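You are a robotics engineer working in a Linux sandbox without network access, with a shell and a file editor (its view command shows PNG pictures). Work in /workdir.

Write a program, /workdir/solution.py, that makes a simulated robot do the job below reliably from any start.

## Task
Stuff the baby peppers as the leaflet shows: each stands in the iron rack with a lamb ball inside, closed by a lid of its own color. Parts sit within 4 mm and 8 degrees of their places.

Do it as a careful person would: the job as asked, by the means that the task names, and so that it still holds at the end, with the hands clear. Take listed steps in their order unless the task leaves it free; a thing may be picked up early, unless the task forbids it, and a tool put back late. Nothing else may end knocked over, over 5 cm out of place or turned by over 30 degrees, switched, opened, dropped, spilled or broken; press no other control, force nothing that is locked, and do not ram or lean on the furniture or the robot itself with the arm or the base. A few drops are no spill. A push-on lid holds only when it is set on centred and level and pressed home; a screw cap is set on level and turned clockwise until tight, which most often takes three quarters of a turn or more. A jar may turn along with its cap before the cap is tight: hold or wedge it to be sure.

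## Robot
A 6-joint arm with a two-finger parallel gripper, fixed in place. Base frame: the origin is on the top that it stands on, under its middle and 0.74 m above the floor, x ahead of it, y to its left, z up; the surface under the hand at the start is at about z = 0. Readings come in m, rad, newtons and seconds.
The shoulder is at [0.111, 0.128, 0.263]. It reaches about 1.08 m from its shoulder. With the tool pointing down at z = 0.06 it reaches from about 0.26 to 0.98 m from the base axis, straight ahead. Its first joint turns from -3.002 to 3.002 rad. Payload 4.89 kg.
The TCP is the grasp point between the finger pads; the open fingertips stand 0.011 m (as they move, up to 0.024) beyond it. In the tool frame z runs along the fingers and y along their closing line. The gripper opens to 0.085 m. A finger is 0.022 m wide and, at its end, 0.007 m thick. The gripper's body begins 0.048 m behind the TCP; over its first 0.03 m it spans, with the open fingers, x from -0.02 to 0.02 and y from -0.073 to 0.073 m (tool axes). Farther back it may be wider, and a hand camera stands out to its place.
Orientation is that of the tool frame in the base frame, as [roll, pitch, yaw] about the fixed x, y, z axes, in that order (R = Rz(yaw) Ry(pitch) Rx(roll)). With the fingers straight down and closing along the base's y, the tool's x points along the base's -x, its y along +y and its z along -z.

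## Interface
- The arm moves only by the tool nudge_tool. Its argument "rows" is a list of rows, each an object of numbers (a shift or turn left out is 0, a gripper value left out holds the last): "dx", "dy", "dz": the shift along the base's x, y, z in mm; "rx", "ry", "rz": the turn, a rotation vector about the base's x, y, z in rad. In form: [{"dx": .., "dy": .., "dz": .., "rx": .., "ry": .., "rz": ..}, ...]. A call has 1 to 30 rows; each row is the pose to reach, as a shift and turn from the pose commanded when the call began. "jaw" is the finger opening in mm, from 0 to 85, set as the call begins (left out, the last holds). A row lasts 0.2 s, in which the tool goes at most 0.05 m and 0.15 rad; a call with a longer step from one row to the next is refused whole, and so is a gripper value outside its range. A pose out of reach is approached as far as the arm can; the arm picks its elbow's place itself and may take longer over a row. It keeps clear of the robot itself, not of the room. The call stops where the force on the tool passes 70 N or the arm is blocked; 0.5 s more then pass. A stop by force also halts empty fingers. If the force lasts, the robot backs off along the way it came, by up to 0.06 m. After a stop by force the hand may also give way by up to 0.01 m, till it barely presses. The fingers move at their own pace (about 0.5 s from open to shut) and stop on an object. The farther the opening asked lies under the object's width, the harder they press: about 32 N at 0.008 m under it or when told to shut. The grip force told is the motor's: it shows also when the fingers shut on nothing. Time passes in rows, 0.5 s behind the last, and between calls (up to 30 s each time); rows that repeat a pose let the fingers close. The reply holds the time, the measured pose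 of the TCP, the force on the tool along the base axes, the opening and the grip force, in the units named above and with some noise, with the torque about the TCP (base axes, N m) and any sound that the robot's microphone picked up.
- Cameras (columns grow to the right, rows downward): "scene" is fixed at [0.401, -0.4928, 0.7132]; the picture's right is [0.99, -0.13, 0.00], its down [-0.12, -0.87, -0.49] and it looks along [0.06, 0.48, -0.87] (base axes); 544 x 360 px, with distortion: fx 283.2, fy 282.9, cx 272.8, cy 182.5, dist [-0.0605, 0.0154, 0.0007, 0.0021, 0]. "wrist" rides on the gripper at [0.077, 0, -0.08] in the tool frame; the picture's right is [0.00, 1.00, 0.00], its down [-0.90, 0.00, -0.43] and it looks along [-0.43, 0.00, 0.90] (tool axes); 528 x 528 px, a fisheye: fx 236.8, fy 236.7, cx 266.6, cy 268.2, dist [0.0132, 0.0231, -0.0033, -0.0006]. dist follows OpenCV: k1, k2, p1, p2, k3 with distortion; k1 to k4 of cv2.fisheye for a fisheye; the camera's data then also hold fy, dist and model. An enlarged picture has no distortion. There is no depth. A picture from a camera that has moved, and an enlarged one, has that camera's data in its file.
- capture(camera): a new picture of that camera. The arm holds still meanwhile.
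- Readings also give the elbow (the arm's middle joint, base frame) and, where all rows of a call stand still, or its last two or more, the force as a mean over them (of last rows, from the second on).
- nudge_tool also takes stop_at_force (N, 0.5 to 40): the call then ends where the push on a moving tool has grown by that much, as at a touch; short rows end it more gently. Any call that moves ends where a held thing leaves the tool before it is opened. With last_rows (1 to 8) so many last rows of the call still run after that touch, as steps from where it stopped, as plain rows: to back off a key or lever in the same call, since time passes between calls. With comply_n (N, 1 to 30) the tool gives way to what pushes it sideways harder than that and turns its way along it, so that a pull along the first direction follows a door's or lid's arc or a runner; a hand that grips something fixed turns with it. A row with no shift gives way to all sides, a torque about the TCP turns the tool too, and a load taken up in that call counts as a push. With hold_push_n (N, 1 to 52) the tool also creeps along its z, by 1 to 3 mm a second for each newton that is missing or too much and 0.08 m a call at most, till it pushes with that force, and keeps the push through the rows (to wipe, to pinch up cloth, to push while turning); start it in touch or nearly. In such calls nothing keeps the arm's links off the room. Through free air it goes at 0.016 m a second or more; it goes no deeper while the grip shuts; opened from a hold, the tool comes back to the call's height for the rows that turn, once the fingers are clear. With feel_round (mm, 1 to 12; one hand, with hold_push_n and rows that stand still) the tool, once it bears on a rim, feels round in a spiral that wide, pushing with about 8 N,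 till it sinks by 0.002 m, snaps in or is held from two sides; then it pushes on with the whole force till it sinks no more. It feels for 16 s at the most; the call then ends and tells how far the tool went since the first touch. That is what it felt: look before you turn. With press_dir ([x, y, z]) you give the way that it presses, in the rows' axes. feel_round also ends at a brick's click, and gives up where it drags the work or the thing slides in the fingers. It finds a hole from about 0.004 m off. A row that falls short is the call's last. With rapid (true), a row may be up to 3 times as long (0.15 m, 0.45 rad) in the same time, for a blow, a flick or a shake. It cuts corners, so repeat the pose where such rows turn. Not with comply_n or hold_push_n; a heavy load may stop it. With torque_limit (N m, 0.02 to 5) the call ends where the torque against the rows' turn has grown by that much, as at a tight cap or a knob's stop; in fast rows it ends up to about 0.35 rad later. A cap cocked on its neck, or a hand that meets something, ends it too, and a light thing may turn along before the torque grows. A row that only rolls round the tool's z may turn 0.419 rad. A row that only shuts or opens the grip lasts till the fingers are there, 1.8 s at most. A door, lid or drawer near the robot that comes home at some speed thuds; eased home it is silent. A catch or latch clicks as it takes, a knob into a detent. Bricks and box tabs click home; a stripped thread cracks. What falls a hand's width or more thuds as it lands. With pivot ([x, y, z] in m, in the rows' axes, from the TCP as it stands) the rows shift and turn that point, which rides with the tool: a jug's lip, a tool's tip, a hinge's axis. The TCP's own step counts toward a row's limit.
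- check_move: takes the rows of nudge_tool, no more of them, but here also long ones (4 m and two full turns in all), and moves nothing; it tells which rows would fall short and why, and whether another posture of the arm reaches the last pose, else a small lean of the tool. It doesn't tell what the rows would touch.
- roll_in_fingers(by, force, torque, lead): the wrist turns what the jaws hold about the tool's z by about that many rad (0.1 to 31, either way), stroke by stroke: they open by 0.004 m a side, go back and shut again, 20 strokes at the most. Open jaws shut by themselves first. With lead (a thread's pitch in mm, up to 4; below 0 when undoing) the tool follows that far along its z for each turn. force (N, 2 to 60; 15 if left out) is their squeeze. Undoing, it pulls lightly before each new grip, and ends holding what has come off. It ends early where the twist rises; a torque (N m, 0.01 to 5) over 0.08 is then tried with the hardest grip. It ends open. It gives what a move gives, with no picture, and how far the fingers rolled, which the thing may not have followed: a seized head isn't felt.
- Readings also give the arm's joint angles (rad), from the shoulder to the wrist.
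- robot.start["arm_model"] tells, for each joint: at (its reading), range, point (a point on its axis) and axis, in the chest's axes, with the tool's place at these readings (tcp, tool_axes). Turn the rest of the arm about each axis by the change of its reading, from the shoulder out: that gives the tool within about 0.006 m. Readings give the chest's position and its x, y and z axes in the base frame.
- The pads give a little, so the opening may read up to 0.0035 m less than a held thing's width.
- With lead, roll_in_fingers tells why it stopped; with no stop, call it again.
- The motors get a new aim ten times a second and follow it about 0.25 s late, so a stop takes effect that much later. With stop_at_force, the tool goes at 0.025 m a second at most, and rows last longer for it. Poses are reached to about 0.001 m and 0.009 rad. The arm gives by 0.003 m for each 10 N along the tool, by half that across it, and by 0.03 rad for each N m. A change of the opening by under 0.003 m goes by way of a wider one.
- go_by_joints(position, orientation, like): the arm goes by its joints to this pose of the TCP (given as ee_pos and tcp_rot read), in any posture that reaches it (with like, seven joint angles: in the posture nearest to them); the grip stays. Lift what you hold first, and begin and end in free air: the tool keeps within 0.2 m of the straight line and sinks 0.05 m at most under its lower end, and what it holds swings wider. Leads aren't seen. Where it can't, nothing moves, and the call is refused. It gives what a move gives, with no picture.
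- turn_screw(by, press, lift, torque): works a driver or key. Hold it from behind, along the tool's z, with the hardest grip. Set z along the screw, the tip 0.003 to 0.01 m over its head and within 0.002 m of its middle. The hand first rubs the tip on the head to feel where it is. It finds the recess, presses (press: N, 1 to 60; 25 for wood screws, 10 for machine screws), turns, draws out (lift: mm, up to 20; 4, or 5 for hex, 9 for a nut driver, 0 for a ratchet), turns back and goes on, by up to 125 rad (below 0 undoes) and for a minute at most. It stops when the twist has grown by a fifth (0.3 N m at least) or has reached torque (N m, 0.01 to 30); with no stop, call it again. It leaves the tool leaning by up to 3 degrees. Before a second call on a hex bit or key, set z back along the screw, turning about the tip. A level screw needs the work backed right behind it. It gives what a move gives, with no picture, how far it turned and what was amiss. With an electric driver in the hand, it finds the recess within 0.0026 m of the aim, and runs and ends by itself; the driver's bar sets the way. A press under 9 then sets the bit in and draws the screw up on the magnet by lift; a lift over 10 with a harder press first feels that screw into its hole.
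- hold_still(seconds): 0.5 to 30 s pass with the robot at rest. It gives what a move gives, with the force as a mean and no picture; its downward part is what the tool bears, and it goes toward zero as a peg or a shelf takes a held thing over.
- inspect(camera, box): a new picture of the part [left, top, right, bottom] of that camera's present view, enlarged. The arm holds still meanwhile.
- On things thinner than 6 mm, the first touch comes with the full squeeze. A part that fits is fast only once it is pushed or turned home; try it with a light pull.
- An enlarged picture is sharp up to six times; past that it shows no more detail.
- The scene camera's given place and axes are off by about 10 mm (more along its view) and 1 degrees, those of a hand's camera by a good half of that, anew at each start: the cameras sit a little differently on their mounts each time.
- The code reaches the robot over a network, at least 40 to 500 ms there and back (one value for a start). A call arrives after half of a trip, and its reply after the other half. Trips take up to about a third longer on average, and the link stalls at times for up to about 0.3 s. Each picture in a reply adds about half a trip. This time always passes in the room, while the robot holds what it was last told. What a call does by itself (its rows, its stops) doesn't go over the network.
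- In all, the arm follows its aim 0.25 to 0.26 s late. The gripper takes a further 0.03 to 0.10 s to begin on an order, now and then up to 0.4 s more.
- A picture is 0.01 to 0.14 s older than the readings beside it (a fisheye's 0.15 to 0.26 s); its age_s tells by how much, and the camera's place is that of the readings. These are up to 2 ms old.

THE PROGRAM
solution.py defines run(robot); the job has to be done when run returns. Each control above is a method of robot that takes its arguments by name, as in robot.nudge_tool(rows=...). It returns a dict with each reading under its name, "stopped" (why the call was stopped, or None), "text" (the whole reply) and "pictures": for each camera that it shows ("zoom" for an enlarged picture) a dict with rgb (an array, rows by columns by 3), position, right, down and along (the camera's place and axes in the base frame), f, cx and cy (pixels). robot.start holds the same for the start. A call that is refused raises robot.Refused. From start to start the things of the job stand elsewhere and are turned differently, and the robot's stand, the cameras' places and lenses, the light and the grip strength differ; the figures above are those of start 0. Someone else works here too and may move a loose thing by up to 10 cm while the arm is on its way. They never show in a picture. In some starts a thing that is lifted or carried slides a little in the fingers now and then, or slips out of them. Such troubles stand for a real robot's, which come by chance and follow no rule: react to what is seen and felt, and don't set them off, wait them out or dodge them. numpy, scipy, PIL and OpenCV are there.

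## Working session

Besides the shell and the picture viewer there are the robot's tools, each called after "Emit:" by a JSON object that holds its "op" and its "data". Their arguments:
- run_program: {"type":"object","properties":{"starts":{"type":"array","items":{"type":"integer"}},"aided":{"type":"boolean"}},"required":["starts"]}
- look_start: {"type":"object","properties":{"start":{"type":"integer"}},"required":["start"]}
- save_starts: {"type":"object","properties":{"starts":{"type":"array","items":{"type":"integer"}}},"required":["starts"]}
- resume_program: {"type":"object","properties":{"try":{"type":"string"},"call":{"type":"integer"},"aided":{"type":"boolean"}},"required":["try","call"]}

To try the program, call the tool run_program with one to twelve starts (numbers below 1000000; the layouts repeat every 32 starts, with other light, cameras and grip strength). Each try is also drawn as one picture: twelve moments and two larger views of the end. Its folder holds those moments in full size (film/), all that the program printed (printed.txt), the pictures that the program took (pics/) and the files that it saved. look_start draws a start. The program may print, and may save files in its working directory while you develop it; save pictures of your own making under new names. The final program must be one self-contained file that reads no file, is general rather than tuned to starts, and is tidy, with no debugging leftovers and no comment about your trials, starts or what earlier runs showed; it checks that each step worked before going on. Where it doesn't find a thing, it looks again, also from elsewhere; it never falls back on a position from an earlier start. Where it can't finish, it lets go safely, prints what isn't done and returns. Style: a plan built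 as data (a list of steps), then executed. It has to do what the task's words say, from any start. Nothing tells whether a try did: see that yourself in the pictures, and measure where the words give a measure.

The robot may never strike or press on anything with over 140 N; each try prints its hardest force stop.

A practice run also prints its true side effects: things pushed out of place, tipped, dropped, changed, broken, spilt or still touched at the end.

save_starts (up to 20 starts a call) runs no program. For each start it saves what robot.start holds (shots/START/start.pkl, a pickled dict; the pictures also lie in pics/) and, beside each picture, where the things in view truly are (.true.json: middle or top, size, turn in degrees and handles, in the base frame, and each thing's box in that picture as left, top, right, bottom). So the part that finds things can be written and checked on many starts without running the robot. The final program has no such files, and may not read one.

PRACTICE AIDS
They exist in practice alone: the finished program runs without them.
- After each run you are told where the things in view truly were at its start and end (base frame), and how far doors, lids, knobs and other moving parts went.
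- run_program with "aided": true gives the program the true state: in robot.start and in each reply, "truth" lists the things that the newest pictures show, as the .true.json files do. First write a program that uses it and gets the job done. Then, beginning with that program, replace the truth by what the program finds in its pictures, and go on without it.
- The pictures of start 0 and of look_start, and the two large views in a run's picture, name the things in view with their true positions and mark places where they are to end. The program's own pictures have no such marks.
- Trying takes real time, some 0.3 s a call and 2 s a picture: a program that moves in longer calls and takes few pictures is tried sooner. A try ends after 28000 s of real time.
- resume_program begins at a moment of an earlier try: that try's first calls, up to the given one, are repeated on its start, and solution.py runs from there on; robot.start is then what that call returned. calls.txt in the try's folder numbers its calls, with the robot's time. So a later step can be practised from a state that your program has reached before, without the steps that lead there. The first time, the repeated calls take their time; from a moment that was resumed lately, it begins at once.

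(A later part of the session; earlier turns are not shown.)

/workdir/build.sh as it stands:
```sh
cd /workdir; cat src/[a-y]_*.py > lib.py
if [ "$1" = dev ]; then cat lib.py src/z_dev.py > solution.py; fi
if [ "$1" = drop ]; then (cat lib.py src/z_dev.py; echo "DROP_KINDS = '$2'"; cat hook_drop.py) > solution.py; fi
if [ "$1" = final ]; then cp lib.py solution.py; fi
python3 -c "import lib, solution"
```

```bash
cd /workdir && sh build.sh final && wc -l solution.py src/*.py && cat src/a_head.py src/b_view.py src/c_rack.py
```

```text
  1321 solution.py
   121 src/a_head.py
   123 src/b_view.py
   112 src/c_rack.py
   270 src/d_parts.py
    91 src/e_room.py
   188 src/f_motion.py
   416 src/g_job.py
    77 src/z_dev.py
  2719 total
"""Lamb stuffed peppers: six peppers go into the iron rack, then a ball into each, then a lid on each.

Everything is found with the hand's camera, whose mount is first calibrated on the rack's holes.
Lengths are in metres and angles in radians, in the robot's base frame unless said otherwise.
"""
import copy
import itertools
from dataclasses import dataclass, field

import cv2
import numpy as np
from scipy.optimize import least_squares
from scipy.spatial.transform import Rotation

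# The leaflet's view from above, back row first. It reads the same after half a turn.
LEAFLET = (("green", "yellow", "red"),
           ("red", "yellow", "green"))

HOLE_PITCH, HOLE_RADIUS = 0.078, 0.025
RACK_TOP, RACK_FLOOR, RACK_HALF = 0.030, 0.006, (0.135, 0.084)
HOLES = np.array([[(column - 1) * HOLE_PITCH, (0.5 - row) * HOLE_PITCH, RACK_TOP]
                  for row in range(2) for column in range(3)])
HOLE_COLOURS = [colour for row in LEAFLET for colour in row]
PEPPER_HEIGHT, PLUG_DEPTH, BALL_RADIUS = 0.052, 0.006, 0.0163

UP = np.array([0.0, 0.0, 1.0])
QUARTER = np.pi / 2


class Trouble(Exception):
    """A step did not work out."""


class NotFound(Trouble):
    """A part was looked for all over the table, in vain."""


# ---------------------------------------------------------------- geometry

def unit(vectors):
    return vectors / (np.linalg.norm(vectors, axis=-1, keepdims=True) + 1e-12)


def heading(angle):
    return np.stack([np.cos(angle), np.sin(angle), np.zeros_like(angle)], -1)


def bearing(vector):
    return np.arctan2(vector[..., 1], vector[..., 0])


def wrap(angle, period=2 * np.pi):
    return (angle + period / 2) % period - period / 2


def turn(rotation_vector):
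    return Rotation.from_rotvec(rotation_vector).as_matrix()


def flat_distance(a, b):
    return np.linalg.norm(np.subtract(a, b)[..., :2], axis=-1)


def about(axis, angle):
    return turn(np.multiply.outer(angle, axis))


def combinations(*ranges):
    """Every combination of these values, as one array for each range."""
    return np.array(list(itertools.product(*ranges)), float).T


@dataclass
class Pose:
    """A place and a rotation, or a whole batch of them."""
    pos: np.ndarray
    rot: np.ndarray = field(default_factory=lambda: np.eye(3))

    def place(self, points):
        return points @ self.rot.T + self.pos

    def local(self, points):
        return (points - self.pos) @ self.rot

    def __matmul__(self, other):
        return Pose(self.pos + (self.rot @ other.pos[..., None])[..., 0], self.rot @ other.rot)

    def __getitem__(self, index):
        return Pose(self.pos[index], self.rot[index])

    def inverse(self):
        return Pose(-self.pos @ self.rot, self.rot.T)

    def shifted(self, shift):
        return Pose(self.pos + shift, self.rot)

    def spun(self, angle):
        return self @ Pose(np.zeros(np.shape(angle) + (3,)), about(UP, angle))

    def backed_off(self, distance):
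        return self.shifted(-distance * self.rot[..., 2])

    @property
    def yaw(self):
        return bearing(self.rot[..., 0])

    @property
    def tilt(self):
        return np.arccos(np.clip(self.rot[..., 2, 2], -1, 1))


def tool_rotation(yaw, lean=0.0):
    """Fingers down, the camera looking towards yaw; a positive lean points the fingers that way too."""
    return about(UP, yaw) @ about([0, 1, 0], np.pi - lean)


def tip_reach(gap):
    """How far the fingertips stand beyond the TCP at this opening."""
    link = 0.057
    return 0.024 - link + np.sqrt(link ** 2 - (gap / 2 - 0.005) ** 2)


# ---------------------------------------------------------------- pictures

def camera_pose(picture):
    axes = np.array([picture[name] for name in ("right", "down", "along")], float).T
    return Pose(np.array(picture["position"], float), Rotation.from_matrix(axes).as_matrix())


def to_pixels(points, lens):
    """Pixels of points given in the camera's axes."""
    x, y, z = np.moveaxis(points, -1, 0)
    if lens.get("model") == "fisheye":
        radius = np.hypot(x, y) + 1e-12
        angle = np.arctan2(radius, z)
        bent = angle * (1 + sum(k * np.minimum(angle, 1.6) ** (2 * n + 2) for n, k in enumerate(lens["dist"])))
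        x, y = x * bent / radius, y * bent / radius
    else:
        x, y = x / np.maximum(z, 1e-3), y / np.maximum(z, 1e-3)
        if "dist" in lens:
            square = np.minimum(x * x + y * y, 3.0)
            scale = 1 + lens["dist"][0] * square + lens["dist"][1] * square ** 2
            x, y = x * scale, y * scale
    return np.stack([lens["f"] * x + lens["cx"], lens.get("fy", lens["f"]) * y + lens["cy"]], -1) - 0.5


def ramp(value, low, high):
    return np.clip((value - low) / (high - low), 0, 1)


class View:
    """One picture, with the poses of the camera and of the hand when it was taken."""

    def __init__(self, picture, mount_error=None, tool=None, gap=0.085, wood=(0.0, 0.4)):
        self.lens, self.tool, self.gap, self.wood = picture, tool, gap, wood
        self.given = camera_pose(picture)
        self.camera = self.given @ mount_error if mount_error else self.given
        self.rgb = cv2.GaussianBlur(picture["rgb"].astype(np.float32), (0, 0), 0.6)

    def pixels(self, points):
        return to_pixels(self.camera.local(points), self.lens)

    def without(self, parts):
        """The same view with no colour at all where these parts appear."""
        view = copy.copy(self)
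        view.rgb = self.rgb.copy()
        for piece in (piece for part in parts for piece in part.pieces):
            if self.shows(piece).any():
                grown = piece + 0.003 * unit(piece - piece.mean(0))
                cv2.fillConvexPoly(view.rgb, cv2.convexHull(self.pixels(grown).round().astype(np.int32)), [np.nan] * 3)
        return view

    def blur(self, part):
        """How wide an edge of that part appears, in metres."""
        return 2.5 * np.linalg.norm(part.middle - self.camera.pos) / self.lens["f"]

    def colours(self, points, lift=8):
        """Red, green and blue where these points appear, lifted a little to calm the noise in the dark."""
        pixels = self.pixels(points).astype(np.float32)
        grid = pixels.reshape(-1, pixels.shape[-2], 2)
        colours = cv2.remap(self.rgb, grid, None, cv2.INTER_LINEAR, borderMode=cv2.BORDER_REPLICATE)
        return colours.reshape(points.shape) + lift

    def chroma(self, points, lift=8):
        """Tint (green to magenta) and warmth (blue to red) against the wood; greys have no tint either."""
        red, green, blue = np.moveaxis(np.log(self.colours(points, lift)), -1, 0)
        warmth = red - blue - self.wood[1]
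        return red + blue - 2 * green - self.wood[0] + 0.2 * warmth, warmth

    def likeness(self, points, colour):
        """From 0 to 1: how much these points appear in that colour."""
        tint, warmth = self.chroma(points)
        if colour == "lamb":
            return ramp(tint, 0.08, 0.26) * ramp(tint + 0.3 * warmth, 1.1, 0.8)
        if colour == "red":
            return ramp(tint, 0.2, 0.6)
        yellowness = ramp(warmth + 0.75 * tint, -0.1, 0.1)
        return ramp(tint, -0.08, -0.36) * (yellowness if colour == "yellow" else 1 - yellowness)

    def wooden(self, points):
        tint, warmth = self.chroma(points)
        return (np.abs(tint) < 0.14) & (np.abs(warmth) < 0.27) & (self.colours(points).mean(-1) > 40)

    def contrast(self, lines, offsets):
        """The relative change of red, green and blue per metre along lines of points."""
        colours = self.colours(lines)
        return np.linalg.norm(np.gradient(colours, offsets, axis=1), axis=-1) / np.linalg.norm(
            colours.mean(1, keepdims=True), axis=-1)

    def shows(self, points, margin=0.002):
        """Which points lie in the picture, and not behind the hand."""
        pixels = self.pixels(points)
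        height, width = self.rgb.shape[:2]
        shown = np.all((pixels > 1) & (pixels < [width - 2, height - 2]), -1)
        if self.lens.get("model") == "fisheye":
            shown &= np.linalg.norm(pixels - [width / 2, height / 2], axis=-1) < width * 0.52
        if self.tool is None:
            return shown
        eye, target = self.tool.local(self.camera.pos), self.tool.local(points)
        tip, half = tip_reach(self.gap) + margin, self.gap / 2
        for face in (0.011, 0.0, -0.011):
            share = (eye[0] - face) / np.maximum(eye[0] - target[..., 0], 1e-6)
            y = np.abs(eye[1] + share * (target[..., 1] - eye[1]))
            z = eye[2] + share * (target[..., 2] - eye[2])
            outer = half + 0.012 + margin + np.maximum(tip - 0.02 - z, 0) * 1.5
            shown &= ~((share < 1) & (((z < tip) & (y > half - margin) & (y < outer)) | (z < -0.035)))
        return shown


def ground_grid(centre, half, step, height):
    """Points of a level square, as an image whose columns run along x and whose rows run along y."""
    ticks = np.arange(-half, half + step / 2, step)
    x, y = np.meshgrid(centre[0] + ticks, centre[1] + ticks)
    return np.dstack([x, y, np.full_like(x, height)])


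def strongest_edges(strength, offsets):
    """Offset and strength of the highest peak in each row."""
    rows = np.arange(len(strength))
    best = strength[:, 1:-1].argmax(1) + 1
    before, peak, after = (strength[rows, best + shift] for shift in (-1, 0, 1))
    between = np.clip(0.5 * (after - before) / (2 * peak - before - after + 1e-9), -0.5, 0.5)
    return offsets[best] + between * (offsets[1] - offsets[0]), peak * (peak >= np.maximum(before, after))


# ---------------------------------------------------------------- the rack

def search_rack(view, filled=()):
    """The best match of the rack's hole pattern in a view, and its score from 0 to 1."""
    step = 0.0025
    eye, sight = view.camera.pos, view.camera.rot[:, 2]
    grid = ground_grid(eye + sight * eye[2] / max(-sight[2], 0.5), min(0.5, 1.4 * eye[2]), step, RACK_TOP)
    shown = view.shows(grid)
    grey = cv2.GaussianBlur(np.log(view.colours(grid)).mean(-1), (0, 0), 0.7)
    slope = cv2.Sobel(grey, cv2.CV_32F, 1, 0) + 1j * cv2.Sobel(grey, cv2.CV_32F, 0, 1)
    direction = shown * slope ** 2 / (np.abs(slope) ** 2 + 0.1 ** 2)
    spokes = ground_grid((0, 0), 12 * step, step, 0)
    ring = np.maximum(1 - np.abs(flat_distance(spokes, 0) - HOLE_RADIUS) / step, 0)
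    kernel = ring / ring.sum() * np.exp(2j * bearing(spokes))
    circles = cv2.filter2D(direction.real, -1, kernel.real) + cv2.filter2D(direction.imag, -1, kernel.imag)
    evidence = [circles] * len(HOLES)
    for hole in filled:
        rims = view.likeness(grid + (RACK_FLOOR + PEPPER_HEIGHT - RACK_TOP) * UP, HOLE_COLOURS[hole]) * shown
        evidence[hole] = cv2.filter2D(rims, -1, ring / ring.sum())
    best = (-1.0, None)
    for yaw in np.radians(np.arange(0, 360 if filled else 180, 1.5)):
        shifts = np.round(HOLES @ about(UP, yaw).T / step).astype(int)
        score = sum(np.roll(image, (-dy, -dx), (0, 1)) for image, (dx, dy, _) in zip(evidence, shifts)) / len(HOLES)
        cell = np.unravel_index(score.argmax(), score.shape)
        if score[cell] > best[0]:
            best = (score[cell], Pose(grid[cell] * [1, 1, 0], about(UP, yaw)))
    return best[1], best[0]


def facing_like(rack, earlier):
    """The rack looks the same after half a turn: takes the way round that is nearer to an earlier pose."""
    return Pose(rack.pos, about(UP, earlier.yaw + wrap(rack.yaw - earlier.yaw, np.pi)))


def hole_edges(view, rack, holes, span):
    """Points on the holes' upper edges, with their holes' numbers. A hole's far wall blurs its edge there."""
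    number, angle = (a.ravel() for a in np.meshgrid(holes, np.linspace(0, 2 * np.pi, 60, endpoint=False)))
    outward = heading(angle)
    points = rack.place(HOLES[number]) + HOLE_RADIUS * outward
    offsets = np.linspace(-span, span, 25)
    lines = points[:, None] + offsets[:, None] * outward[:, None]
    offset, strength = strongest_edges(view.contrast(lines, offsets), offsets)
    near_side = np.sum(unit(view.camera.pos - points) * outward, -1) > -0.05
    usable = near_side & view.shows(points, 0.004)
    good = usable & (strength > 25)
    return (points + offset[:, None] * outward)[good], number[good], usable.sum()


def refine_rack(view, rack, holes):
    """Fits the rack to the edges of these holes. Gives its pose and the share of the edges that agree."""
    share = 0.0
    for span in (0.005, 0.002, 0.0015):
        points, number, sought = hole_edges(view, rack, holes, span)
        if len(points) < 12:
            return rack, 0.0

        def moved(change, rack=rack):
            return Pose(rack.pos + [change[0], change[1], 0], about(UP, change[2]) @ rack.rot)

        def misfit(change):
            radial = flat_distance(points, moved(change).place(HOLES[number])) - HOLE_RADIUS
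            return np.append(radial, 0.02 * change[2])

        solution = least_squares(misfit, np.zeros(3), loss="cauchy", f_scale=span / 5, x_scale=(1, 1, 10))
        rack, share = moved(solution.x), np.sum(np.abs(solution.fun[:-1]) < 0.0006) / sought
    return rack, share


def calibrate(views):
    """The error of the camera's mount, the rack's pose and the misfit, from several views of the empty rack."""
    sightings, rack = [], None
    for view in views:
        found, score = search_rack(view)
        if score < 0.35:
            continue
        rack = rack or found
        found = facing_like(found, rack)
        found, _ = refine_rack(view, found, range(len(HOLES)))
        points, number, _ = hole_edges(view, found, range(len(HOLES)), 0.003)
        sightings.append((view, view.camera.local(points), number))
    if len(sightings) < 3:
        return None, None, np.inf

    def unpack(x):
        return Pose(x[:3], turn(x[3:6])), Pose(rack.pos + [x[6], x[7], 0], about(UP, x[8]) @ rack.rot)

    def misfit(x):
        mount_error, pose = unpack(x)
        radial = []
        for view, rays, number in sightings:
            camera = view.given @ mount_error
            rays = rays @ camera.rot.T
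            points = camera.pos + rays * ((RACK_TOP - camera.pos[2]) / rays[:, 2:])
            radial.append(flat_distance(points, pose.place(HOLES[number])) - HOLE_RADIUS)
        return np.concatenate(radial)

    x = np.zeros(9)
    for scale in (0.002, 0.0002):
        x = least_squares(misfit, x, loss="cauchy", f_scale=scale, x_scale="jac").x
    return *unpack(x), np.median(np.abs(misfit(x)))


def wood_colour(view, rack):
    """The table's tint and warmth, from the wood beside the rack."""
    points = rack.place(ground_grid((0, 0), 0.22, 0.005, 0))
    red, green, blue = np.log(view.colours(points)[view.shows(points)]).T
    tint, warmth = red + blue - 2 * green, red - blue
    plain = np.abs(tint - np.median(tint)) < 0.2
    wood = plain & (warmth > np.percentile(warmth[plain], 90) - 0.25)
    return np.median(tint[wood]), np.median(warmth[wood])
```

```bash
cd /workdir && cat src/g_job.py
```

```text
# ---------------------------------------------------------------- the plan

@dataclass(frozen=True)
class Grip:
    spot: float      # height of the gripped spot above the part's origin
    rise: float      # how much higher a hand that leans flat grips, to keep its lower corner clear
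    inset: float     # how far behind the fingertips the spot lies
    width: float     # the opening that shows a good grip
    opening: float   # the opening on the way to the part
    squeeze: float   # the opening asked for to grip it
    release: float   # the opening to let it go
    lean: float      # how far the hand may lean against the part's axis and still set it in place


GRIPS = {
    "pepper": [Grip(0.043, 0.007, 0.009, 0.049, 0.072, 0.038, 0.062, 0.9)],
    "ball": [Grip(0.000, 0.008, 0.008, 0.033, 0.048, 0.024, 0.042, 0.9)],
    "lid": [Grip(0.0295, 0.009, 0.010, 0.010, 0.034, 0.000, 0.030, 0.9),
            Grip(0.009, 0.000, 0.008, 0.048, 0.068, 0.036, 0.066, -1.0)],
}

# Heights of a part's origin: while it is aimed, when it is let go, and in the end.
HEIGHTS = {"pepper": (0.045, RACK_FLOOR, RACK_FLOOR), "ball": (0.088, 0.069, 0.028), "lid": (0.072, 0.052, 0.052)}
LAYERS = ("pepper", "ball", "lid")

# Where the camera goes, seen from a spot: away from the robot, to the left, up; then its yaw and lean.
OVERVIEWS = [(-0.2, 0.08, 0.36, 0.0, -0.26), (-0.1, -0.12, 0.36, -1.2, -0.26),
             (0.08, -0.05, 0.36, 0.0, -0.26), (0.0, 0.08, 0.36, 1.2, -0.26)]
CALIBRATION_VIEWS = [(0.0, -0.03, 0.21, 1.6, -0.17), (0.0, 0.0, 0.21, 0.5, -0.44),
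                     (-0.044, 0.024, 0.21, -0.5, 0.0), (0.0, 0.0, 0.21, -1.6, -0.35)]
SEARCH_VIEWS = [(-0.03, 0.08, 0.3, -0.9, -0.2), (-0.1, 0.0, 0.3, 0.0, -0.1), (-0.03, -0.08, 0.3, 0.9, -0.2)]
CLOSE_VIEWS = [(0.02, -0.1, 0.22, 1.8, 0.0), (-0.1, 0.0, 0.22, 0.0, 0.0), (0.02, 0.1, 0.22, -1.8, 0.0)]
LOOK_BACK, GOOD_FIT, LAMB_TINT = 0.07, 0.5, (0.1, 1.1)
ATTEMPTS, ROUNDS = 8, 2


@dataclass(frozen=True)
class Step:
    """Puts one part in, or on top of, one of the rack's holes."""
    kind: str
    hole: int

    @property
    def colour(self):
        return "lamb" if self.kind == "ball" else HOLE_COLOURS[self.hole]

    @property
    def needs(self):
        return [Step(kind, self.hole) for kind in LAYERS[:LAYERS.index(self.kind)]]

    def takes(self, part):
        return (part.kind, part.colour) == (self.kind, self.colour)

    def __str__(self):
        return f"{self.colour} {self.kind} at hole {self.hole + 1}"


def make_plan(rack, parts):
    """The leaflet's steps; in each, the holes far from the parts come first, so that nothing passes over the filled."""
    plan = []
    for kind in LAYERS:
        pile = np.mean([rack.pos] + [part.middle for part in parts if part.kind == kind], 0)
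        plan += [Step(kind, int(hole)) for hole in np.argsort(-flat_distance(rack.place(HOLES), pile))]
    return plan


def grasps(part, grip):
    """Poses of the hand that grip the part across its axis, and how far each leans against that axis."""
    yaw, lean, higher = combinations(np.radians(np.arange(0, 360, 10)), np.radians(np.arange(-135, 136, 5)),
                                     (0, 0.0035, 0.007) if part.kind == "ball" and part.middle[2] > 0.04 else (0,))
    rot = tool_rotation(yaw, lean)
    spot = np.outer(grip.spot + grip.rise * np.abs(np.sin(lean)) + higher, UP)
    poses = part.pose @ Pose(spot + (grip.inset - tip_reach(grip.width)) * rot[..., 2], rot)
    from_above = poses.tilt > np.radians(122)
    return poses[from_above], np.abs(lean[from_above])


# ---------------------------------------------------------------- the job

class Cook:
    """Keeps track of where everything is, and carries out the steps."""

    def __init__(self, robot):
        self.arm = Arm(robot)
        self.rack = self.room = None
        self.held = self.grip = None      # the part in the hand, in the tool's frame, and how it is gripped
        self.loose, self.lost = [], []    # parts whose poses are known, and where missing ones were last
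        self.placed = {}                  # the part of each finished step

    def others(self, part=None):
        return [other for other in [*self.loose, *self.placed.values()] if other is not part]

    def planner(self, gap, without=None):
        return Planner(gap, self.room, self.rack, self.others(without), self.held)

    def travel(self, goal, gap=None):
        self.arm.go(self.planner(gap or self.arm.gap).route(self.arm.tool, goal), gap)

    def visit(self, centre, viewpoint):
        """Takes the camera to a viewpoint, or as near to it as is clear and in reach."""
        changes = combinations(*[np.linspace(-0.12, 0.12, 7)] * 2, (0, 0.04), (0, -0.4, 0.4), (0, -0.2, 0.2, 0.4))
        away, left, height, yaw, lean = changes + np.array(viewpoint)[:, None]
        angle = bearing(centre - SHOULDER)
        rot = tool_rotation(angle + yaw, lean)
        camera = centre * [1, 1, 0] + np.stack([away, left, height], -1) @ about(UP, angle).T
        poses = Pose(camera - rot @ self.arm.mount.pos, rot)
        gap = None if self.held else 0.08
        costs = self.planner(gap or self.arm.gap).costs(poses) + [30, 30, 30, 0.3, 0.6] @ changes ** 2
        self.travel(poses[costs.argmin()], gap)

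    def pictures(self, centre, viewpoints, radius=None):
        views = []
        for viewpoint in viewpoints:
            self.visit(centre, viewpoint)
            views.append(self.arm.look_closely(centre, radius) if radius else self.arm.look())
        return views

    # ---- finding things

    def find_rack(self):
        """The rack's rough pose. The scene camera tells where to look first."""
        arm = self.arm
        hint = search_rack(View(arm.robot.capture(camera="scene")["pictures"]["scene"]))[0].pos
        for aside in (0.0, -0.5, 0.5, -1.0, 1.0):
            for angle in (bearing(arm.tool.pos - SHOULDER), bearing(hint - SHOULDER) + aside):
                self.travel(Pose(SHOULDER + 0.4 * heading(angle) + 0.1 * UP, tool_rotation(angle)))
            rack, score = search_rack(arm.look())
            if score > 0.55:
                return rack
        raise Trouble("the rack was not found")

    def measure_rack(self):
        """Finds the rack and calibrates the camera on it. Gives the pictures of the whole table that it took."""
        for _ in range(3):
            rough = self.find_rack()
            views = self.pictures(rough.pos, OVERVIEWS)
            mount_error, rack, misfit = calibrate(self.pictures(rough.place(RACK_TOP * UP), CALIBRATION_VIEWS, 0.115))
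            if misfit < 0.0004 and flat_distance(rack.pos, rough.pos) < 0.035:
                self.arm.mount_error, self.rack = mount_error, rack
                return views
        raise Trouble("the pictures of the rack do not agree")

    def survey(self):
        """Finds the rack, the loose parts and what stands in the way."""
        arm, views = self.arm, self.measure_rack()
        arm.wood = wood_colour(arm.view(views[2].lens, views[2].gap), self.rack)
        views = [arm.view(view.lens, view.gap) for view in views]
        self.loose = find_parts(views, self.rack, Room(views, self.rack))
        self.room = Room(views, self.rack, self.loose)

    def follow_rack(self):
        """Finds the rack again, in case it was moved; what stands in it has gone along."""
        filled = [step.hole for step in self.placed if step.kind == "pepper"]
        views = self.pictures(self.rack.pos, SEARCH_VIEWS)
        rack, score = max((search_rack(view, filled) for view in views), key=lambda found: found[1])
        if score > 0.5 and flat_distance(rack.place(HOLES), self.rack.place(HOLES)).max() > 0.01:
            rack = facing_like(rack, self.rack)
            for part in self.placed.values():
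                part.pose = rack @ self.rack.inverse() @ part.pose
            self.rack = rack

    def lose(self, part):
        self.loose = [other for other in self.loose if other is not part]
        self.lost.append(part)

    def search(self, lost):
        """Looks for a part: in the rack below where it was last, round that place, then all over the table."""
        for hole in np.flatnonzero(flat_distance(self.rack.place(HOLES), lost.middle) < 0.05):
            step = Step(lost.kind, int(hole))
            if step.takes(lost) and self.is_due(step) and self.look_at_seat(step):
                return
        towards_robot = self.rack.pos - 0.25 * heading(bearing(self.rack.pos - SHOULDER))
        for centre, viewpoints, half in ((lost.middle, SEARCH_VIEWS, 0.2), (self.rack.pos, OVERVIEWS, 0.55),
                                         (towards_robot, SEARCH_VIEWS, 0.45)):
            guesses = find_strays(lost, self.pictures(centre, viewpoints), centre, half, self.room, self.others())[:3]
            if half < 0.3:
                guesses.append(lost.at(Pose(lost.pose.pos * [1, 1, 0] + min(lost.pose.pos[2], 0.05) * UP)))
            for guess in guesses:
                part = find_pose(guess, self.pictures(guess.middle, CLOSE_VIEWS, 0.06), self.others())
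                if part.score > GOOD_FIT and all(np.linalg.norm(part.middle - other.middle) > 0.015
                                                 for other in self.others()):
                    self.loose.append(part)
                    return
        raise NotFound(f"the {lost} was not found")

    # ---- picking up

    def best_grasp(self, part):
        """The cost, the grip and the hand's pose of the best way to take a part."""
        options = []
        for grip in GRIPS[part.kind]:
            poses, leans = grasps(part, grip)
            planner = self.planner(grip.opening, without=part)
            costs = sum(planner.costs(poses.backed_off(back)) for back in (0, LOOK_BACK / 2, LOOK_BACK))
            costs += awkwardness(poses) + 0.6 * (1 - np.cos(leans)) + (leans > grip.lean) * (3 + 3 * (grip.lean < 0))
            options.append((costs.min(), grip, poses[costs.argmin()]))
        return min(options, key=lambda option: option[0])

    def choose(self, step):
        """The part to take next: one that is up on the rack, else one that is easy to take and near the hole."""
        def cost(part):
            distance = flat_distance(part.middle, self.rack.place(HOLES[step.hole]))
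            return self.best_grasp(part)[0] + 2 * distance - 100 * (distance < 0.11 and part.middle[2] > 0.03)
        return min((part for part in self.loose if step.takes(part)), key=cost)

    def pick_up(self, part):
        arm = self.arm
        for _ in range(3):
            _, grip, grasp = self.best_grasp(part)
            self.travel(grasp.backed_off(LOOK_BACK), grip.opening)
            found = find_again(part, arm.look_closely(part.middle, 0.05), self.others(part))
            if found.score < GOOD_FIT:
                self.lose(part)
                raise Trouble("it is not where it was")
            shift, part.pose = found.pose.pos - part.pose.pos, found.pose
            if np.linalg.norm(shift) < 0.008:
                break
        grasp = grasp.shifted(shift)
        arm.settle(grasp.backed_off(LOOK_BACK))
        if arm.feel(grasp) or np.linalg.norm(arm.tool.pos - grasp.pos) < 0.004:
            arm.set_jaws(grip.squeeze)
        if abs(arm.gap - grip.width) > 0.005:
            arm.set_jaws(grip.opening)
            arm.go(straight(arm.tool, grasp.backed_off(LOOK_BACK)))
            self.lose(part)
            raise Trouble("the fingers did not get hold of it")
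        self.loose.remove(part)
        pose = arm.tool.inverse() @ part.pose
        self.held, self.grip = part.at(pose.shifted([0, -pose.place(grip.spot * UP)[1], 0])), grip

    # ---- putting down

    def in_hand(self):
        return self.held.at(self.arm.tool @ self.held.pose)

    def seat(self, step, height):
        """The pose of a step's part at this height over its place."""
        pepper = self.placed.get(Step("pepper", step.hole))
        middle = pepper.middle if pepper else self.rack.place(HOLES[step.hole])
        return Pose(middle * [1, 1, 0] + height * UP, self.rack.rot)

    def aim(self, step, height, near=None):
        """The hand's pose that holds the part so, its lobes square to the rack: the clearest, or the nearest."""
        spins = np.arange(0, 2 * np.pi, np.pi / 36 if step.kind == "ball" else QUARTER)
        poses = self.seat(step, height).spun(spins) @ self.held.pose.inverse()
        if near:
            return poses[np.sum(poses.rot * near.rot, (1, 2)).argmax()]
        return poses[np.argmin(self.planner(self.grip.release).costs(poses) + awkwardness(poses))]

    def misses_place(self, step, view):
        """Whether the hole or the pepper is seen not to be below the held part; if it is, its place is refined."""
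        pepper, held = self.placed.get(Step("pepper", step.hole)), self.in_hand()
        mouth = self.seat(step, RACK_FLOOR if pepper else RACK_TOP - PEPPER_HEIGHT).place(RIM_EDGES[1])
        if np.mean(view.shows(mouth) & ~appear_on(mouth, [held], view.camera.pos, 0.002)) < 0.25:
            return False
        if pepper:
            found = fit(pepper, [view], freedom(pepper, (0.003, 0.003, 0), 0, 0.03), [held, *self.others(pepper)])
            pepper.pose = found.pose if found.score > 0.4 else pepper.pose
            return found.score <= 0.4
        rack, share = refine_rack(view, self.rack, [step.hole])
        self.rack = self.rack.shifted((rack.place(HOLES) - self.rack.place(HOLES))[step.hole] * (share > 0.4))
        return share <= 0.4

    def put_down(self, step):
        arm, (hover_height, release_height, seat_height) = self.arm, HEIGHTS[step.kind]
        hover = self.aim(step, hover_height)
        self.travel(hover)
        for _ in range(3):
            guess = self.in_hand()
            view = arm.look_closely(guess.middle - 0.01 * UP, 0.05)
            free = freedom(guess, (0.002, 0.0005, 0.002), 0.05, 0.3, arm.tool.rot)
            found = (best_fit if step.kind == "pepper" else fit)(
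                guess, [view], free, [other for other in self.others() if other.kind == "pepper"])
            if found.score > GOOD_FIT:
                self.held = found.at(view.tool.inverse() @ found.pose)
            elif step.kind != "ball":
                self.set_aside()
                raise Trouble("it has turned in the fingers")
            if self.misses_place(step, view):
                self.follow_rack()
                raise Trouble("its place is not where it was")
            before, hover = hover, self.aim(step, hover_height, hover)
            arm.settle(hover)
            if np.linalg.norm(hover.pos - before.pos) < 0.003:
                break
        goal = self.aim(step, release_height, hover)
        if arm.feel(goal.shifted(0.004 * UP), 0.004):
            arm.feel(goal.shifted(-0.003 * UP * (step.kind != "ball")), 0.0015)
        if arm.tool.pos[2] - goal.pos[2] > 0.012 and self.still_holds():
            arm.go(straight(arm.tool, hover))
            self.set_aside()
            raise Trouble("it does not go in")
        part = self.in_hand().at(self.seat(step, seat_height))
        self.let_go()
        if not self.look_at_seat(step):
            self.lose(part)
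        if step not in self.placed:
            raise Trouble("it does not sit right")

    def still_holds(self):
        return abs(self.arm.gap - self.grip.width) < 0.006

    def let_go(self):
        self.arm.set_jaws(self.grip.release)
        self.held = None
        self.arm.go(straight(self.arm.tool, self.arm.tool.shifted(0.05 * UP)))

    def set_aside(self):
        """Sets the held part down on a clear piece of the table, as upright as the hand can hold it."""
        arm, spots = self.arm, ground_grid(self.rack.pos, 0.4, 0.02, 0).reshape(-1, 3)
        clear = [self.room.read(self.room.low, spots), self.room.read(self.room.tall, spots) - 0.05,
                 (np.abs(self.rack.local(spots)[:, :2]) - RACK_HALF).max(1)]
        clear += [flat_distance(spots, other.middle) - 0.03 for other in self.others()]
        spot = spots[np.argmax(np.min(clear, 0) - 0.3 * np.abs(flat_distance(spots, SHOULDER) - 0.55))]
        rot = tool_rotation(*combinations(np.radians(np.arange(0, 360, 15)), np.radians(np.arange(-55, 46, 5))))
        lowest = (rot @ np.vstack(self.held.pieces).T)[:, 2].min(1)
        poses = Pose(spot - rot @ self.held.middle * [1, 1, 0] - np.outer(lowest, UP), rot)
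        costs = Planner(self.grip.release, self.room, self.rack, self.others()).costs(poses) + awkwardness(poses)
        goal = poses[np.argmin(costs + 3 * (poses @ self.held.pose).tilt)]
        self.travel(goal.shifted(0.025 * UP))
        arm.feel(goal.shifted(-0.002 * UP), 0.003)
        self.lose(self.in_hand())
        self.let_go()

    # ---- checking

    def look_at_seat(self, step):
        """Whether a step's part is in its place. If it sits right the step is done; if not, it counts as loose."""
        seat = self.seat(step, HEIGHTS[step.kind][2])
        part = Part(step.kind, step.colour, seat)
        yaw = wrap(yaw_and_lean(self.arm.tool)[0] - bearing(seat.pos - SHOULDER))
        views = self.pictures(part.middle, [(*-0.06 * heading(yaw)[:2], 0.23, yaw, 0.0)], 0.05)
        self.placed.pop(step, None)
        if step.kind == "ball":
            there = sits = LAMB_TINT[0] < tint_inside(views[0], self.placed[Step("pepper", step.hole)]) < LAMB_TINT[1]
        else:
            part = best_fit(part, views, freedom(part, (0.004, 0.004, 0.002), 0.05, 0.3), self.others(), 0.005)
            there = part.score > GOOD_FIT
            sits = (np.linalg.norm(part.pose.pos - seat.pos) < 0.003 and part.pose.tilt < np.radians(5)
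                    and abs(wrap(part.pose.yaw - seat.yaw, QUARTER)) < np.radians(7))
        if there and sits:
            self.placed[step] = part
        elif there:
            self.loose.append(part)
        return there

    def review(self):
        """Looks once more at the topmost part in each hole."""
        needed = {need for step in self.placed for need in step.needs}
        for step, part in list(self.placed.items()):
            if step not in needed and not self.look_at_seat(step):
                self.lose(part)

    def is_due(self, step):
        return step not in self.placed and all(need in self.placed for need in step.needs)

    # ---- carrying out a step

    def advance(self, step):
        """Goes on with a step from where it stands."""
        if not self.held:
            if not any(step.takes(part) for part in self.loose + self.lost):
                self.lose(Part(step.kind, step.colour, self.rack))
            while self.lost:
                self.search(self.lost.pop())
            if step in self.placed or not any(step.takes(part) for part in self.loose):
                return
            self.pick_up(self.choose(step))
        if np.pi - self.held.pose.tilt > self.grip.lean + 0.1:
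            self.set_aside()
        else:
            self.put_down(step)

    def carry_out(self, step):
        """Tries a step until it is done, or there is no more hope for it."""
        attempts = ATTEMPTS
        while attempts > 0 and self.is_due(step):
            attempts -= 1
            try:
                self.advance(step)
            except (Trouble, self.arm.robot.Refused) as trouble:
                print(f"{step}: {trouble}")
                attempts -= 2 * isinstance(trouble, NotFound)
                if self.held and not self.still_holds():
                    self.lose(self.in_hand())
                    self.held = None
        if self.held:
            self.set_aside()

    def withdraw(self):
        """Sets down whatever is still in the hand, and takes the hand clear."""
        arm = self.arm
        if self.held:
            arm.feel(arm.tool.shifted(-arm.tool.pos[2] * UP))
            self.let_go()
        arm.follow(straight(arm.tool, arm.tool.shifted(max(0.2 - arm.tool.pos[2], 0) * UP)))


def run(robot):
    cook, plan = Cook(robot), []
    try:
        cook.survey()
        plan = make_plan(cook.rack, cook.loose)
        for _ in range(ROUNDS):
            for step in plan:
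                cook.carry_out(step)
            cook.review()
            if all(step in cook.placed for step in plan):
                break
    except (Trouble, robot.Refused) as trouble:
        print(f"Cannot go on: {trouble}")
    cook.withdraw()
    undone = [str(step) for step in plan if step not in cook.placed] if plan else ["the whole job"]
    print("Not done: " + ", ".join(undone) if undone else "All six peppers are stuffed and closed.")
```

```bash
cd /workdir && cat src/f_motion.py
```

```text
# ---------------------------------------------------------------- planning moves

SHOULDER = np.array([0.06, 0.0, 0.263])
SIDE_OFFSET, KNUCKLE, HAND_LENGTH = 0.134, 0.100, 0.242
STRETCH, TWIST = (0.17, 0.80), 2.9
STAND = Pose(np.array([0.025, -0.025, 0.0])), (0.135, 0.195), 0.11
CLUTTER_HEIGHT, TRAVEL_HEIGHT = 0.075, 0.068


def hand_spheres(gap):
    """The hand as spheres: x, y, z in the tool's axes, and the radius."""
    half, tip = gap / 2, tip_reach(gap)
    finger = [(0.006, half + 0.005, tip - 0.005, 0.006), (-0.006, half + 0.005, tip - 0.005, 0.006),
              (0, half + 0.006, tip - 0.022, 0.012), (0, 0.6 * half + 0.022, tip - 0.048, 0.017),
              (0, 0.048 + half / 8, -0.06, 0.02), (0, 0.05, -0.09, 0.022)]
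    body = [(0, 0, -0.072, 0.026), (0, 0, -0.11, 0.043), (0, 0, -0.17, 0.045), (0, 0, -HAND_LENGTH, 0.06),
            (0.083, 0, -0.093, 0.023), (0.055, 0, -0.115, 0.025), (-0.044, 0, -0.115, 0.02)]
    return np.array(finger + [(x, -y, z, radius) for x, y, z, radius in finger] + body)


def posture(pos, rot):
    """The first joint's angle, the stretch from the shoulder, the last joint's angle and the wrist's two housings."""
    wrist = pos - HAND_LENGTH * rot[..., 2]
    swing = bearing(wrist - SHOULDER) - np.arcsin(np.minimum(SIDE_OFFSET / flat_distance(wrist, SHOULDER), 1))
    side = heading(swing + QUARTER)
    hinge = unit(np.cross(rot[..., 2], side))
    knuckle = wrist - KNUCKLE * hinge
    forearm = knuckle - SIDE_OFFSET * side
    twist = np.arctan2(np.sum(rot[..., 1] * hinge, -1), -np.sum(rot[..., 0] * hinge, -1))
    return swing, np.linalg.norm(forearm - SHOULDER, axis=-1), twist, np.stack([knuckle, forearm], -2)


def yaw_and_lean(tool):
    """The tool's yaw, counted on from the first joint's angle, and its remaining lean as a rotation vector."""
    axis = np.cross(-UP, tool.rot[:, 2])
    lean = unit(axis) * np.arctan2(np.linalg.norm(axis), -tool.rot[2, 2])
    swing = posture(tool.pos, tool.rot)[0]
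    yaw = swing + wrap(bearing(-(turn(-lean) @ tool.rot)[:, 0]) - swing)
    return np.append(yaw, about(UP, -yaw) @ lean)


def straight(start, goal, step=0.04):
    """Poses in even steps along the straight way to the goal."""
    shift, rotation = goal.pos - start.pos, Rotation.from_matrix(goal.rot @ start.rot.T).as_rotvec()
    count = int(max(np.linalg.norm(shift) / step, np.linalg.norm(rotation) / 0.12)) + 1
    return [Pose(start.pos + share * shift, turn(share * rotation) @ start.rot)
            for share in np.arange(1, count + 1) / count]


def arc(start, goal, turning):
    """Poses along an arc round the robot's base, kept within reach; the hand turns over this part of the way."""
    share = np.linspace(0, 1, 121)[:, None]
    ends = np.array([[flat_distance(pose.pos, SHOULDER), bearing(pose.pos - SHOULDER), pose.pos[2], *yaw_and_lean(pose)]
                     for pose in (start, goal)])
    way = ends[0] + np.hstack([share] * 3 + [ramp(share, *turning)] * 4) * (ends[1] - ends[0])
    pos = SHOULDER * [1, 1, 0] + way[:, :1] * heading(way[:, 1]) + way[:, 2:3] * UP
    rot = about(UP, way[:, 3]) @ turn(way[:, 4:]) @ tool_rotation(0.0)
    stretch = posture(pos, rot)[1]
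    pos += (np.clip(stretch, *STRETCH) - stretch)[:, None] * heading(way[:, 1])
    effort = np.cumsum(np.maximum(np.linalg.norm(np.diff(pos, axis=0), axis=1) / 0.036,
                                  np.linalg.norm(np.diff(way[:, 3:], axis=0), axis=1) / 0.11))
    rows = np.unique(np.searchsorted(effort, np.linspace(0, effort[-1], int(effort[-1]) + 2)[1:]))
    return [Pose(pos[row + 1], rot[row + 1]) for row in rows]


def awkwardness(poses):
    """A mild preference for an upright hand with its last joint near the middle."""
    return 0.6 * (1 + poses.rot[:, 2, 2]) + 0.02 * posture(poses.pos, poses.rot)[2] ** 2


class Planner:
    """Rates poses of the hand by how near they come to things and to the limits of the arm."""

    def __init__(self, gap, room=None, rack=None, parts=(), held=None):
        self.room, self.spheres = room, hand_spheres(gap)
        if held:
            skin = np.vstack([piece[::55] for piece in held.pieces])
            self.spheres = np.vstack([self.spheres, np.insert(skin, 3, 0.001, axis=1)])
        self.boxes = [STAND] + [(rack, RACK_HALF, RACK_TOP)] * bool(rack)
        pieces = [piece for part in parts for piece in part.pieces]
        self.posts = [(piece.mean(0), flat_distance(piece, piece.mean(0)).max(), piece[:, 2].max()) for piece in pieces]

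    def costs(self, poses):
        """About 1 for each spot of the hand that would just touch something."""
        pos, rot = poses.pos, poses.rot
        _, stretch, twist, housings = posture(pos, rot)
        centres = np.hstack([pos[:, None] + self.spheres[:, :3] @ rot.transpose(0, 2, 1), housings])
        radii, height = np.append(self.spheres[:, 3], [0.06, 0.06]), centres[..., 2]

        def crowding(beside, top, wanted):
            above = height - top
            clear = np.hypot(np.maximum(beside, 0), np.maximum(above, 0)) + np.minimum(np.maximum(beside, above), 0)
            return np.maximum(1 - (clear - radii) / wanted, 0) ** 2

        cost = crowding(-1.0, 0.0, 0.004)
        for (pose, half, top), wanted in zip(self.boxes, (0.03, 0.006)):
            cost += crowding((np.abs(pose.local(centres)[..., :2]) - half).max(-1), top, wanted)
        for middle, radius, top in self.posts:
            cost += crowding(flat_distance(centres, middle) - radius, top, 0.012)
        if self.room:
            cost += crowding(self.room.read(self.room.tall, centres), 1.0, 0.02)
            cost += 0.1 * np.minimum(crowding(self.room.read(self.room.low, centres), CLUTTER_HEIGHT, 0.012), 1)
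        overreach = np.maximum(STRETCH[0] - stretch, 0) + np.maximum(stretch - STRETCH[1], 0)
        return cost.sum(1) + (overreach / 0.005) ** 2 + (np.maximum(np.abs(twist) - TWIST, 0) / 0.05) ** 2

    def lowest(self, pose):
        return (pose.place(self.spheres[:, :3])[:, 2] - self.spheres[:, 3]).min()

    def route(self, start, goal):
        """The lowest clear way: up, round and down."""
        floor = max(TRAVEL_HEIGHT + pose.pos[2] - self.lowest(pose) for pose in (start, goal))
        options = []
        for rise, turning in itertools.product((0, 0.02, 0.04, 0.07, 0.12), ((0, 1), (0.5, 1), (0, 0.5), (0.3, 0.7))):
            up, down = (pose.shifted(max(floor + rise - pose.pos[2], 0) * UP) for pose in (start, goal))
            way = straight(start, up) + [up] + arc(up, down, turning) + [down] + straight(down, goal)
            costs = self.costs(Pose(np.array([pose.pos for pose in way]), np.array([pose.rot for pose in way])))
            options.append((costs.sum() + 3 * rise + 0.004 * len(way), way))
        return min(options, key=lambda option: option[0])[1]


# ---------------------------------------------------------------- the arm

class Arm:
    """Moves the hand and takes pictures with its camera."""

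    def __init__(self, robot):
        self.robot, self.lens = robot, robot.start["pictures"]["wrist"]
        self.note(robot.start)
        self.mount = self.tool.inverse() @ camera_pose(self.lens)
        self.mount_error, self.wood = Pose(np.zeros(3)), (0.0, 0.4)

    def note(self, reply):
        self.tool = Pose(np.array(reply["ee_pos"]), Rotation.from_euler("xyz", reply["tcp_rot"]).as_matrix())
        self.gap, self.stopped = reply["finger_gap"], reply["stopped"]

    def rows(self, poses):
        changes = [[*(pose.pos - self.tool.pos) * 1000, *Rotation.from_matrix(pose.rot @ self.tool.rot.T).as_rotvec()]
                   for pose in poses]
        return [dict(zip(("dx", "dy", "dz", "rx", "ry", "rz"), map(float, change))) for change in changes]

    def follow(self, poses, **options):
        """Goes through these poses; tells whether it did without being stopped."""
        while poses:
            count = len(poses) if len(poses) <= 30 else 24
            self.note(self.robot.nudge_tool(rows=self.rows(poses[:count]), **options))
            if self.stopped:
                return False
            poses = poses[count:] and straight(self.tool, poses[count]) + poses[count + 1:]
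        return True

    def go(self, poses, gap=None):
        """Goes through these poses and comes to rest at the last."""
        options = {} if gap is None else {"jaw": 1000 * gap}
        if not self.follow(poses + poses[-1:] * 2, **options):
            raise Trouble(f"the move was stopped: {self.stopped}")
        if np.linalg.norm(self.tool.pos - poses[-1].pos) > 0.015:
            raise Trouble("the arm does not reach there")

    def settle(self, goal):
        """Takes out the last millimetres between the hand and a pose close by."""
        for _ in range(3):
            off = goal.inverse() @ self.tool
            if np.linalg.norm(off.pos) > 0.0006 or Rotation.from_matrix(off.rot).magnitude() > 0.01:
                self.go(straight(self.tool, goal))

    def feel(self, goal, step=0.005):
        """Goes straight to the goal, but stops at a touch; tells whether it got there."""
        return self.follow(straight(self.tool, goal, step), stop_at_force=4)

    def set_jaws(self, gap):
        self.note(self.robot.nudge_tool(rows=[{}], jaw=1000 * gap))

    def view(self, picture, gap):
        return View(picture, self.mount_error, camera_pose(picture) @ self.mount.inverse(), gap, self.wood)

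    def look(self):
        return self.view(self.robot.capture(camera="wrist")["pictures"]["wrist"], self.gap)

    def look_closely(self, centre, radius):
        """An enlarged picture of what lies within this radius of a place."""
        local = (self.tool @ self.mount @ self.mount_error).local(centre)
        size = self.lens["rgb"].shape[0]
        half = np.clip(self.lens["f"] * radius / np.linalg.norm(local), 30, size / 2 - 1)
        pixel = np.clip(to_pixels(local, self.lens), half, size - half)
        box = [float(edge) for edge in (*(pixel - half), *(pixel + half))]
        return self.view(self.robot.inspect(camera="wrist", box=box)["pictures"]["zoom"], self.gap)
```

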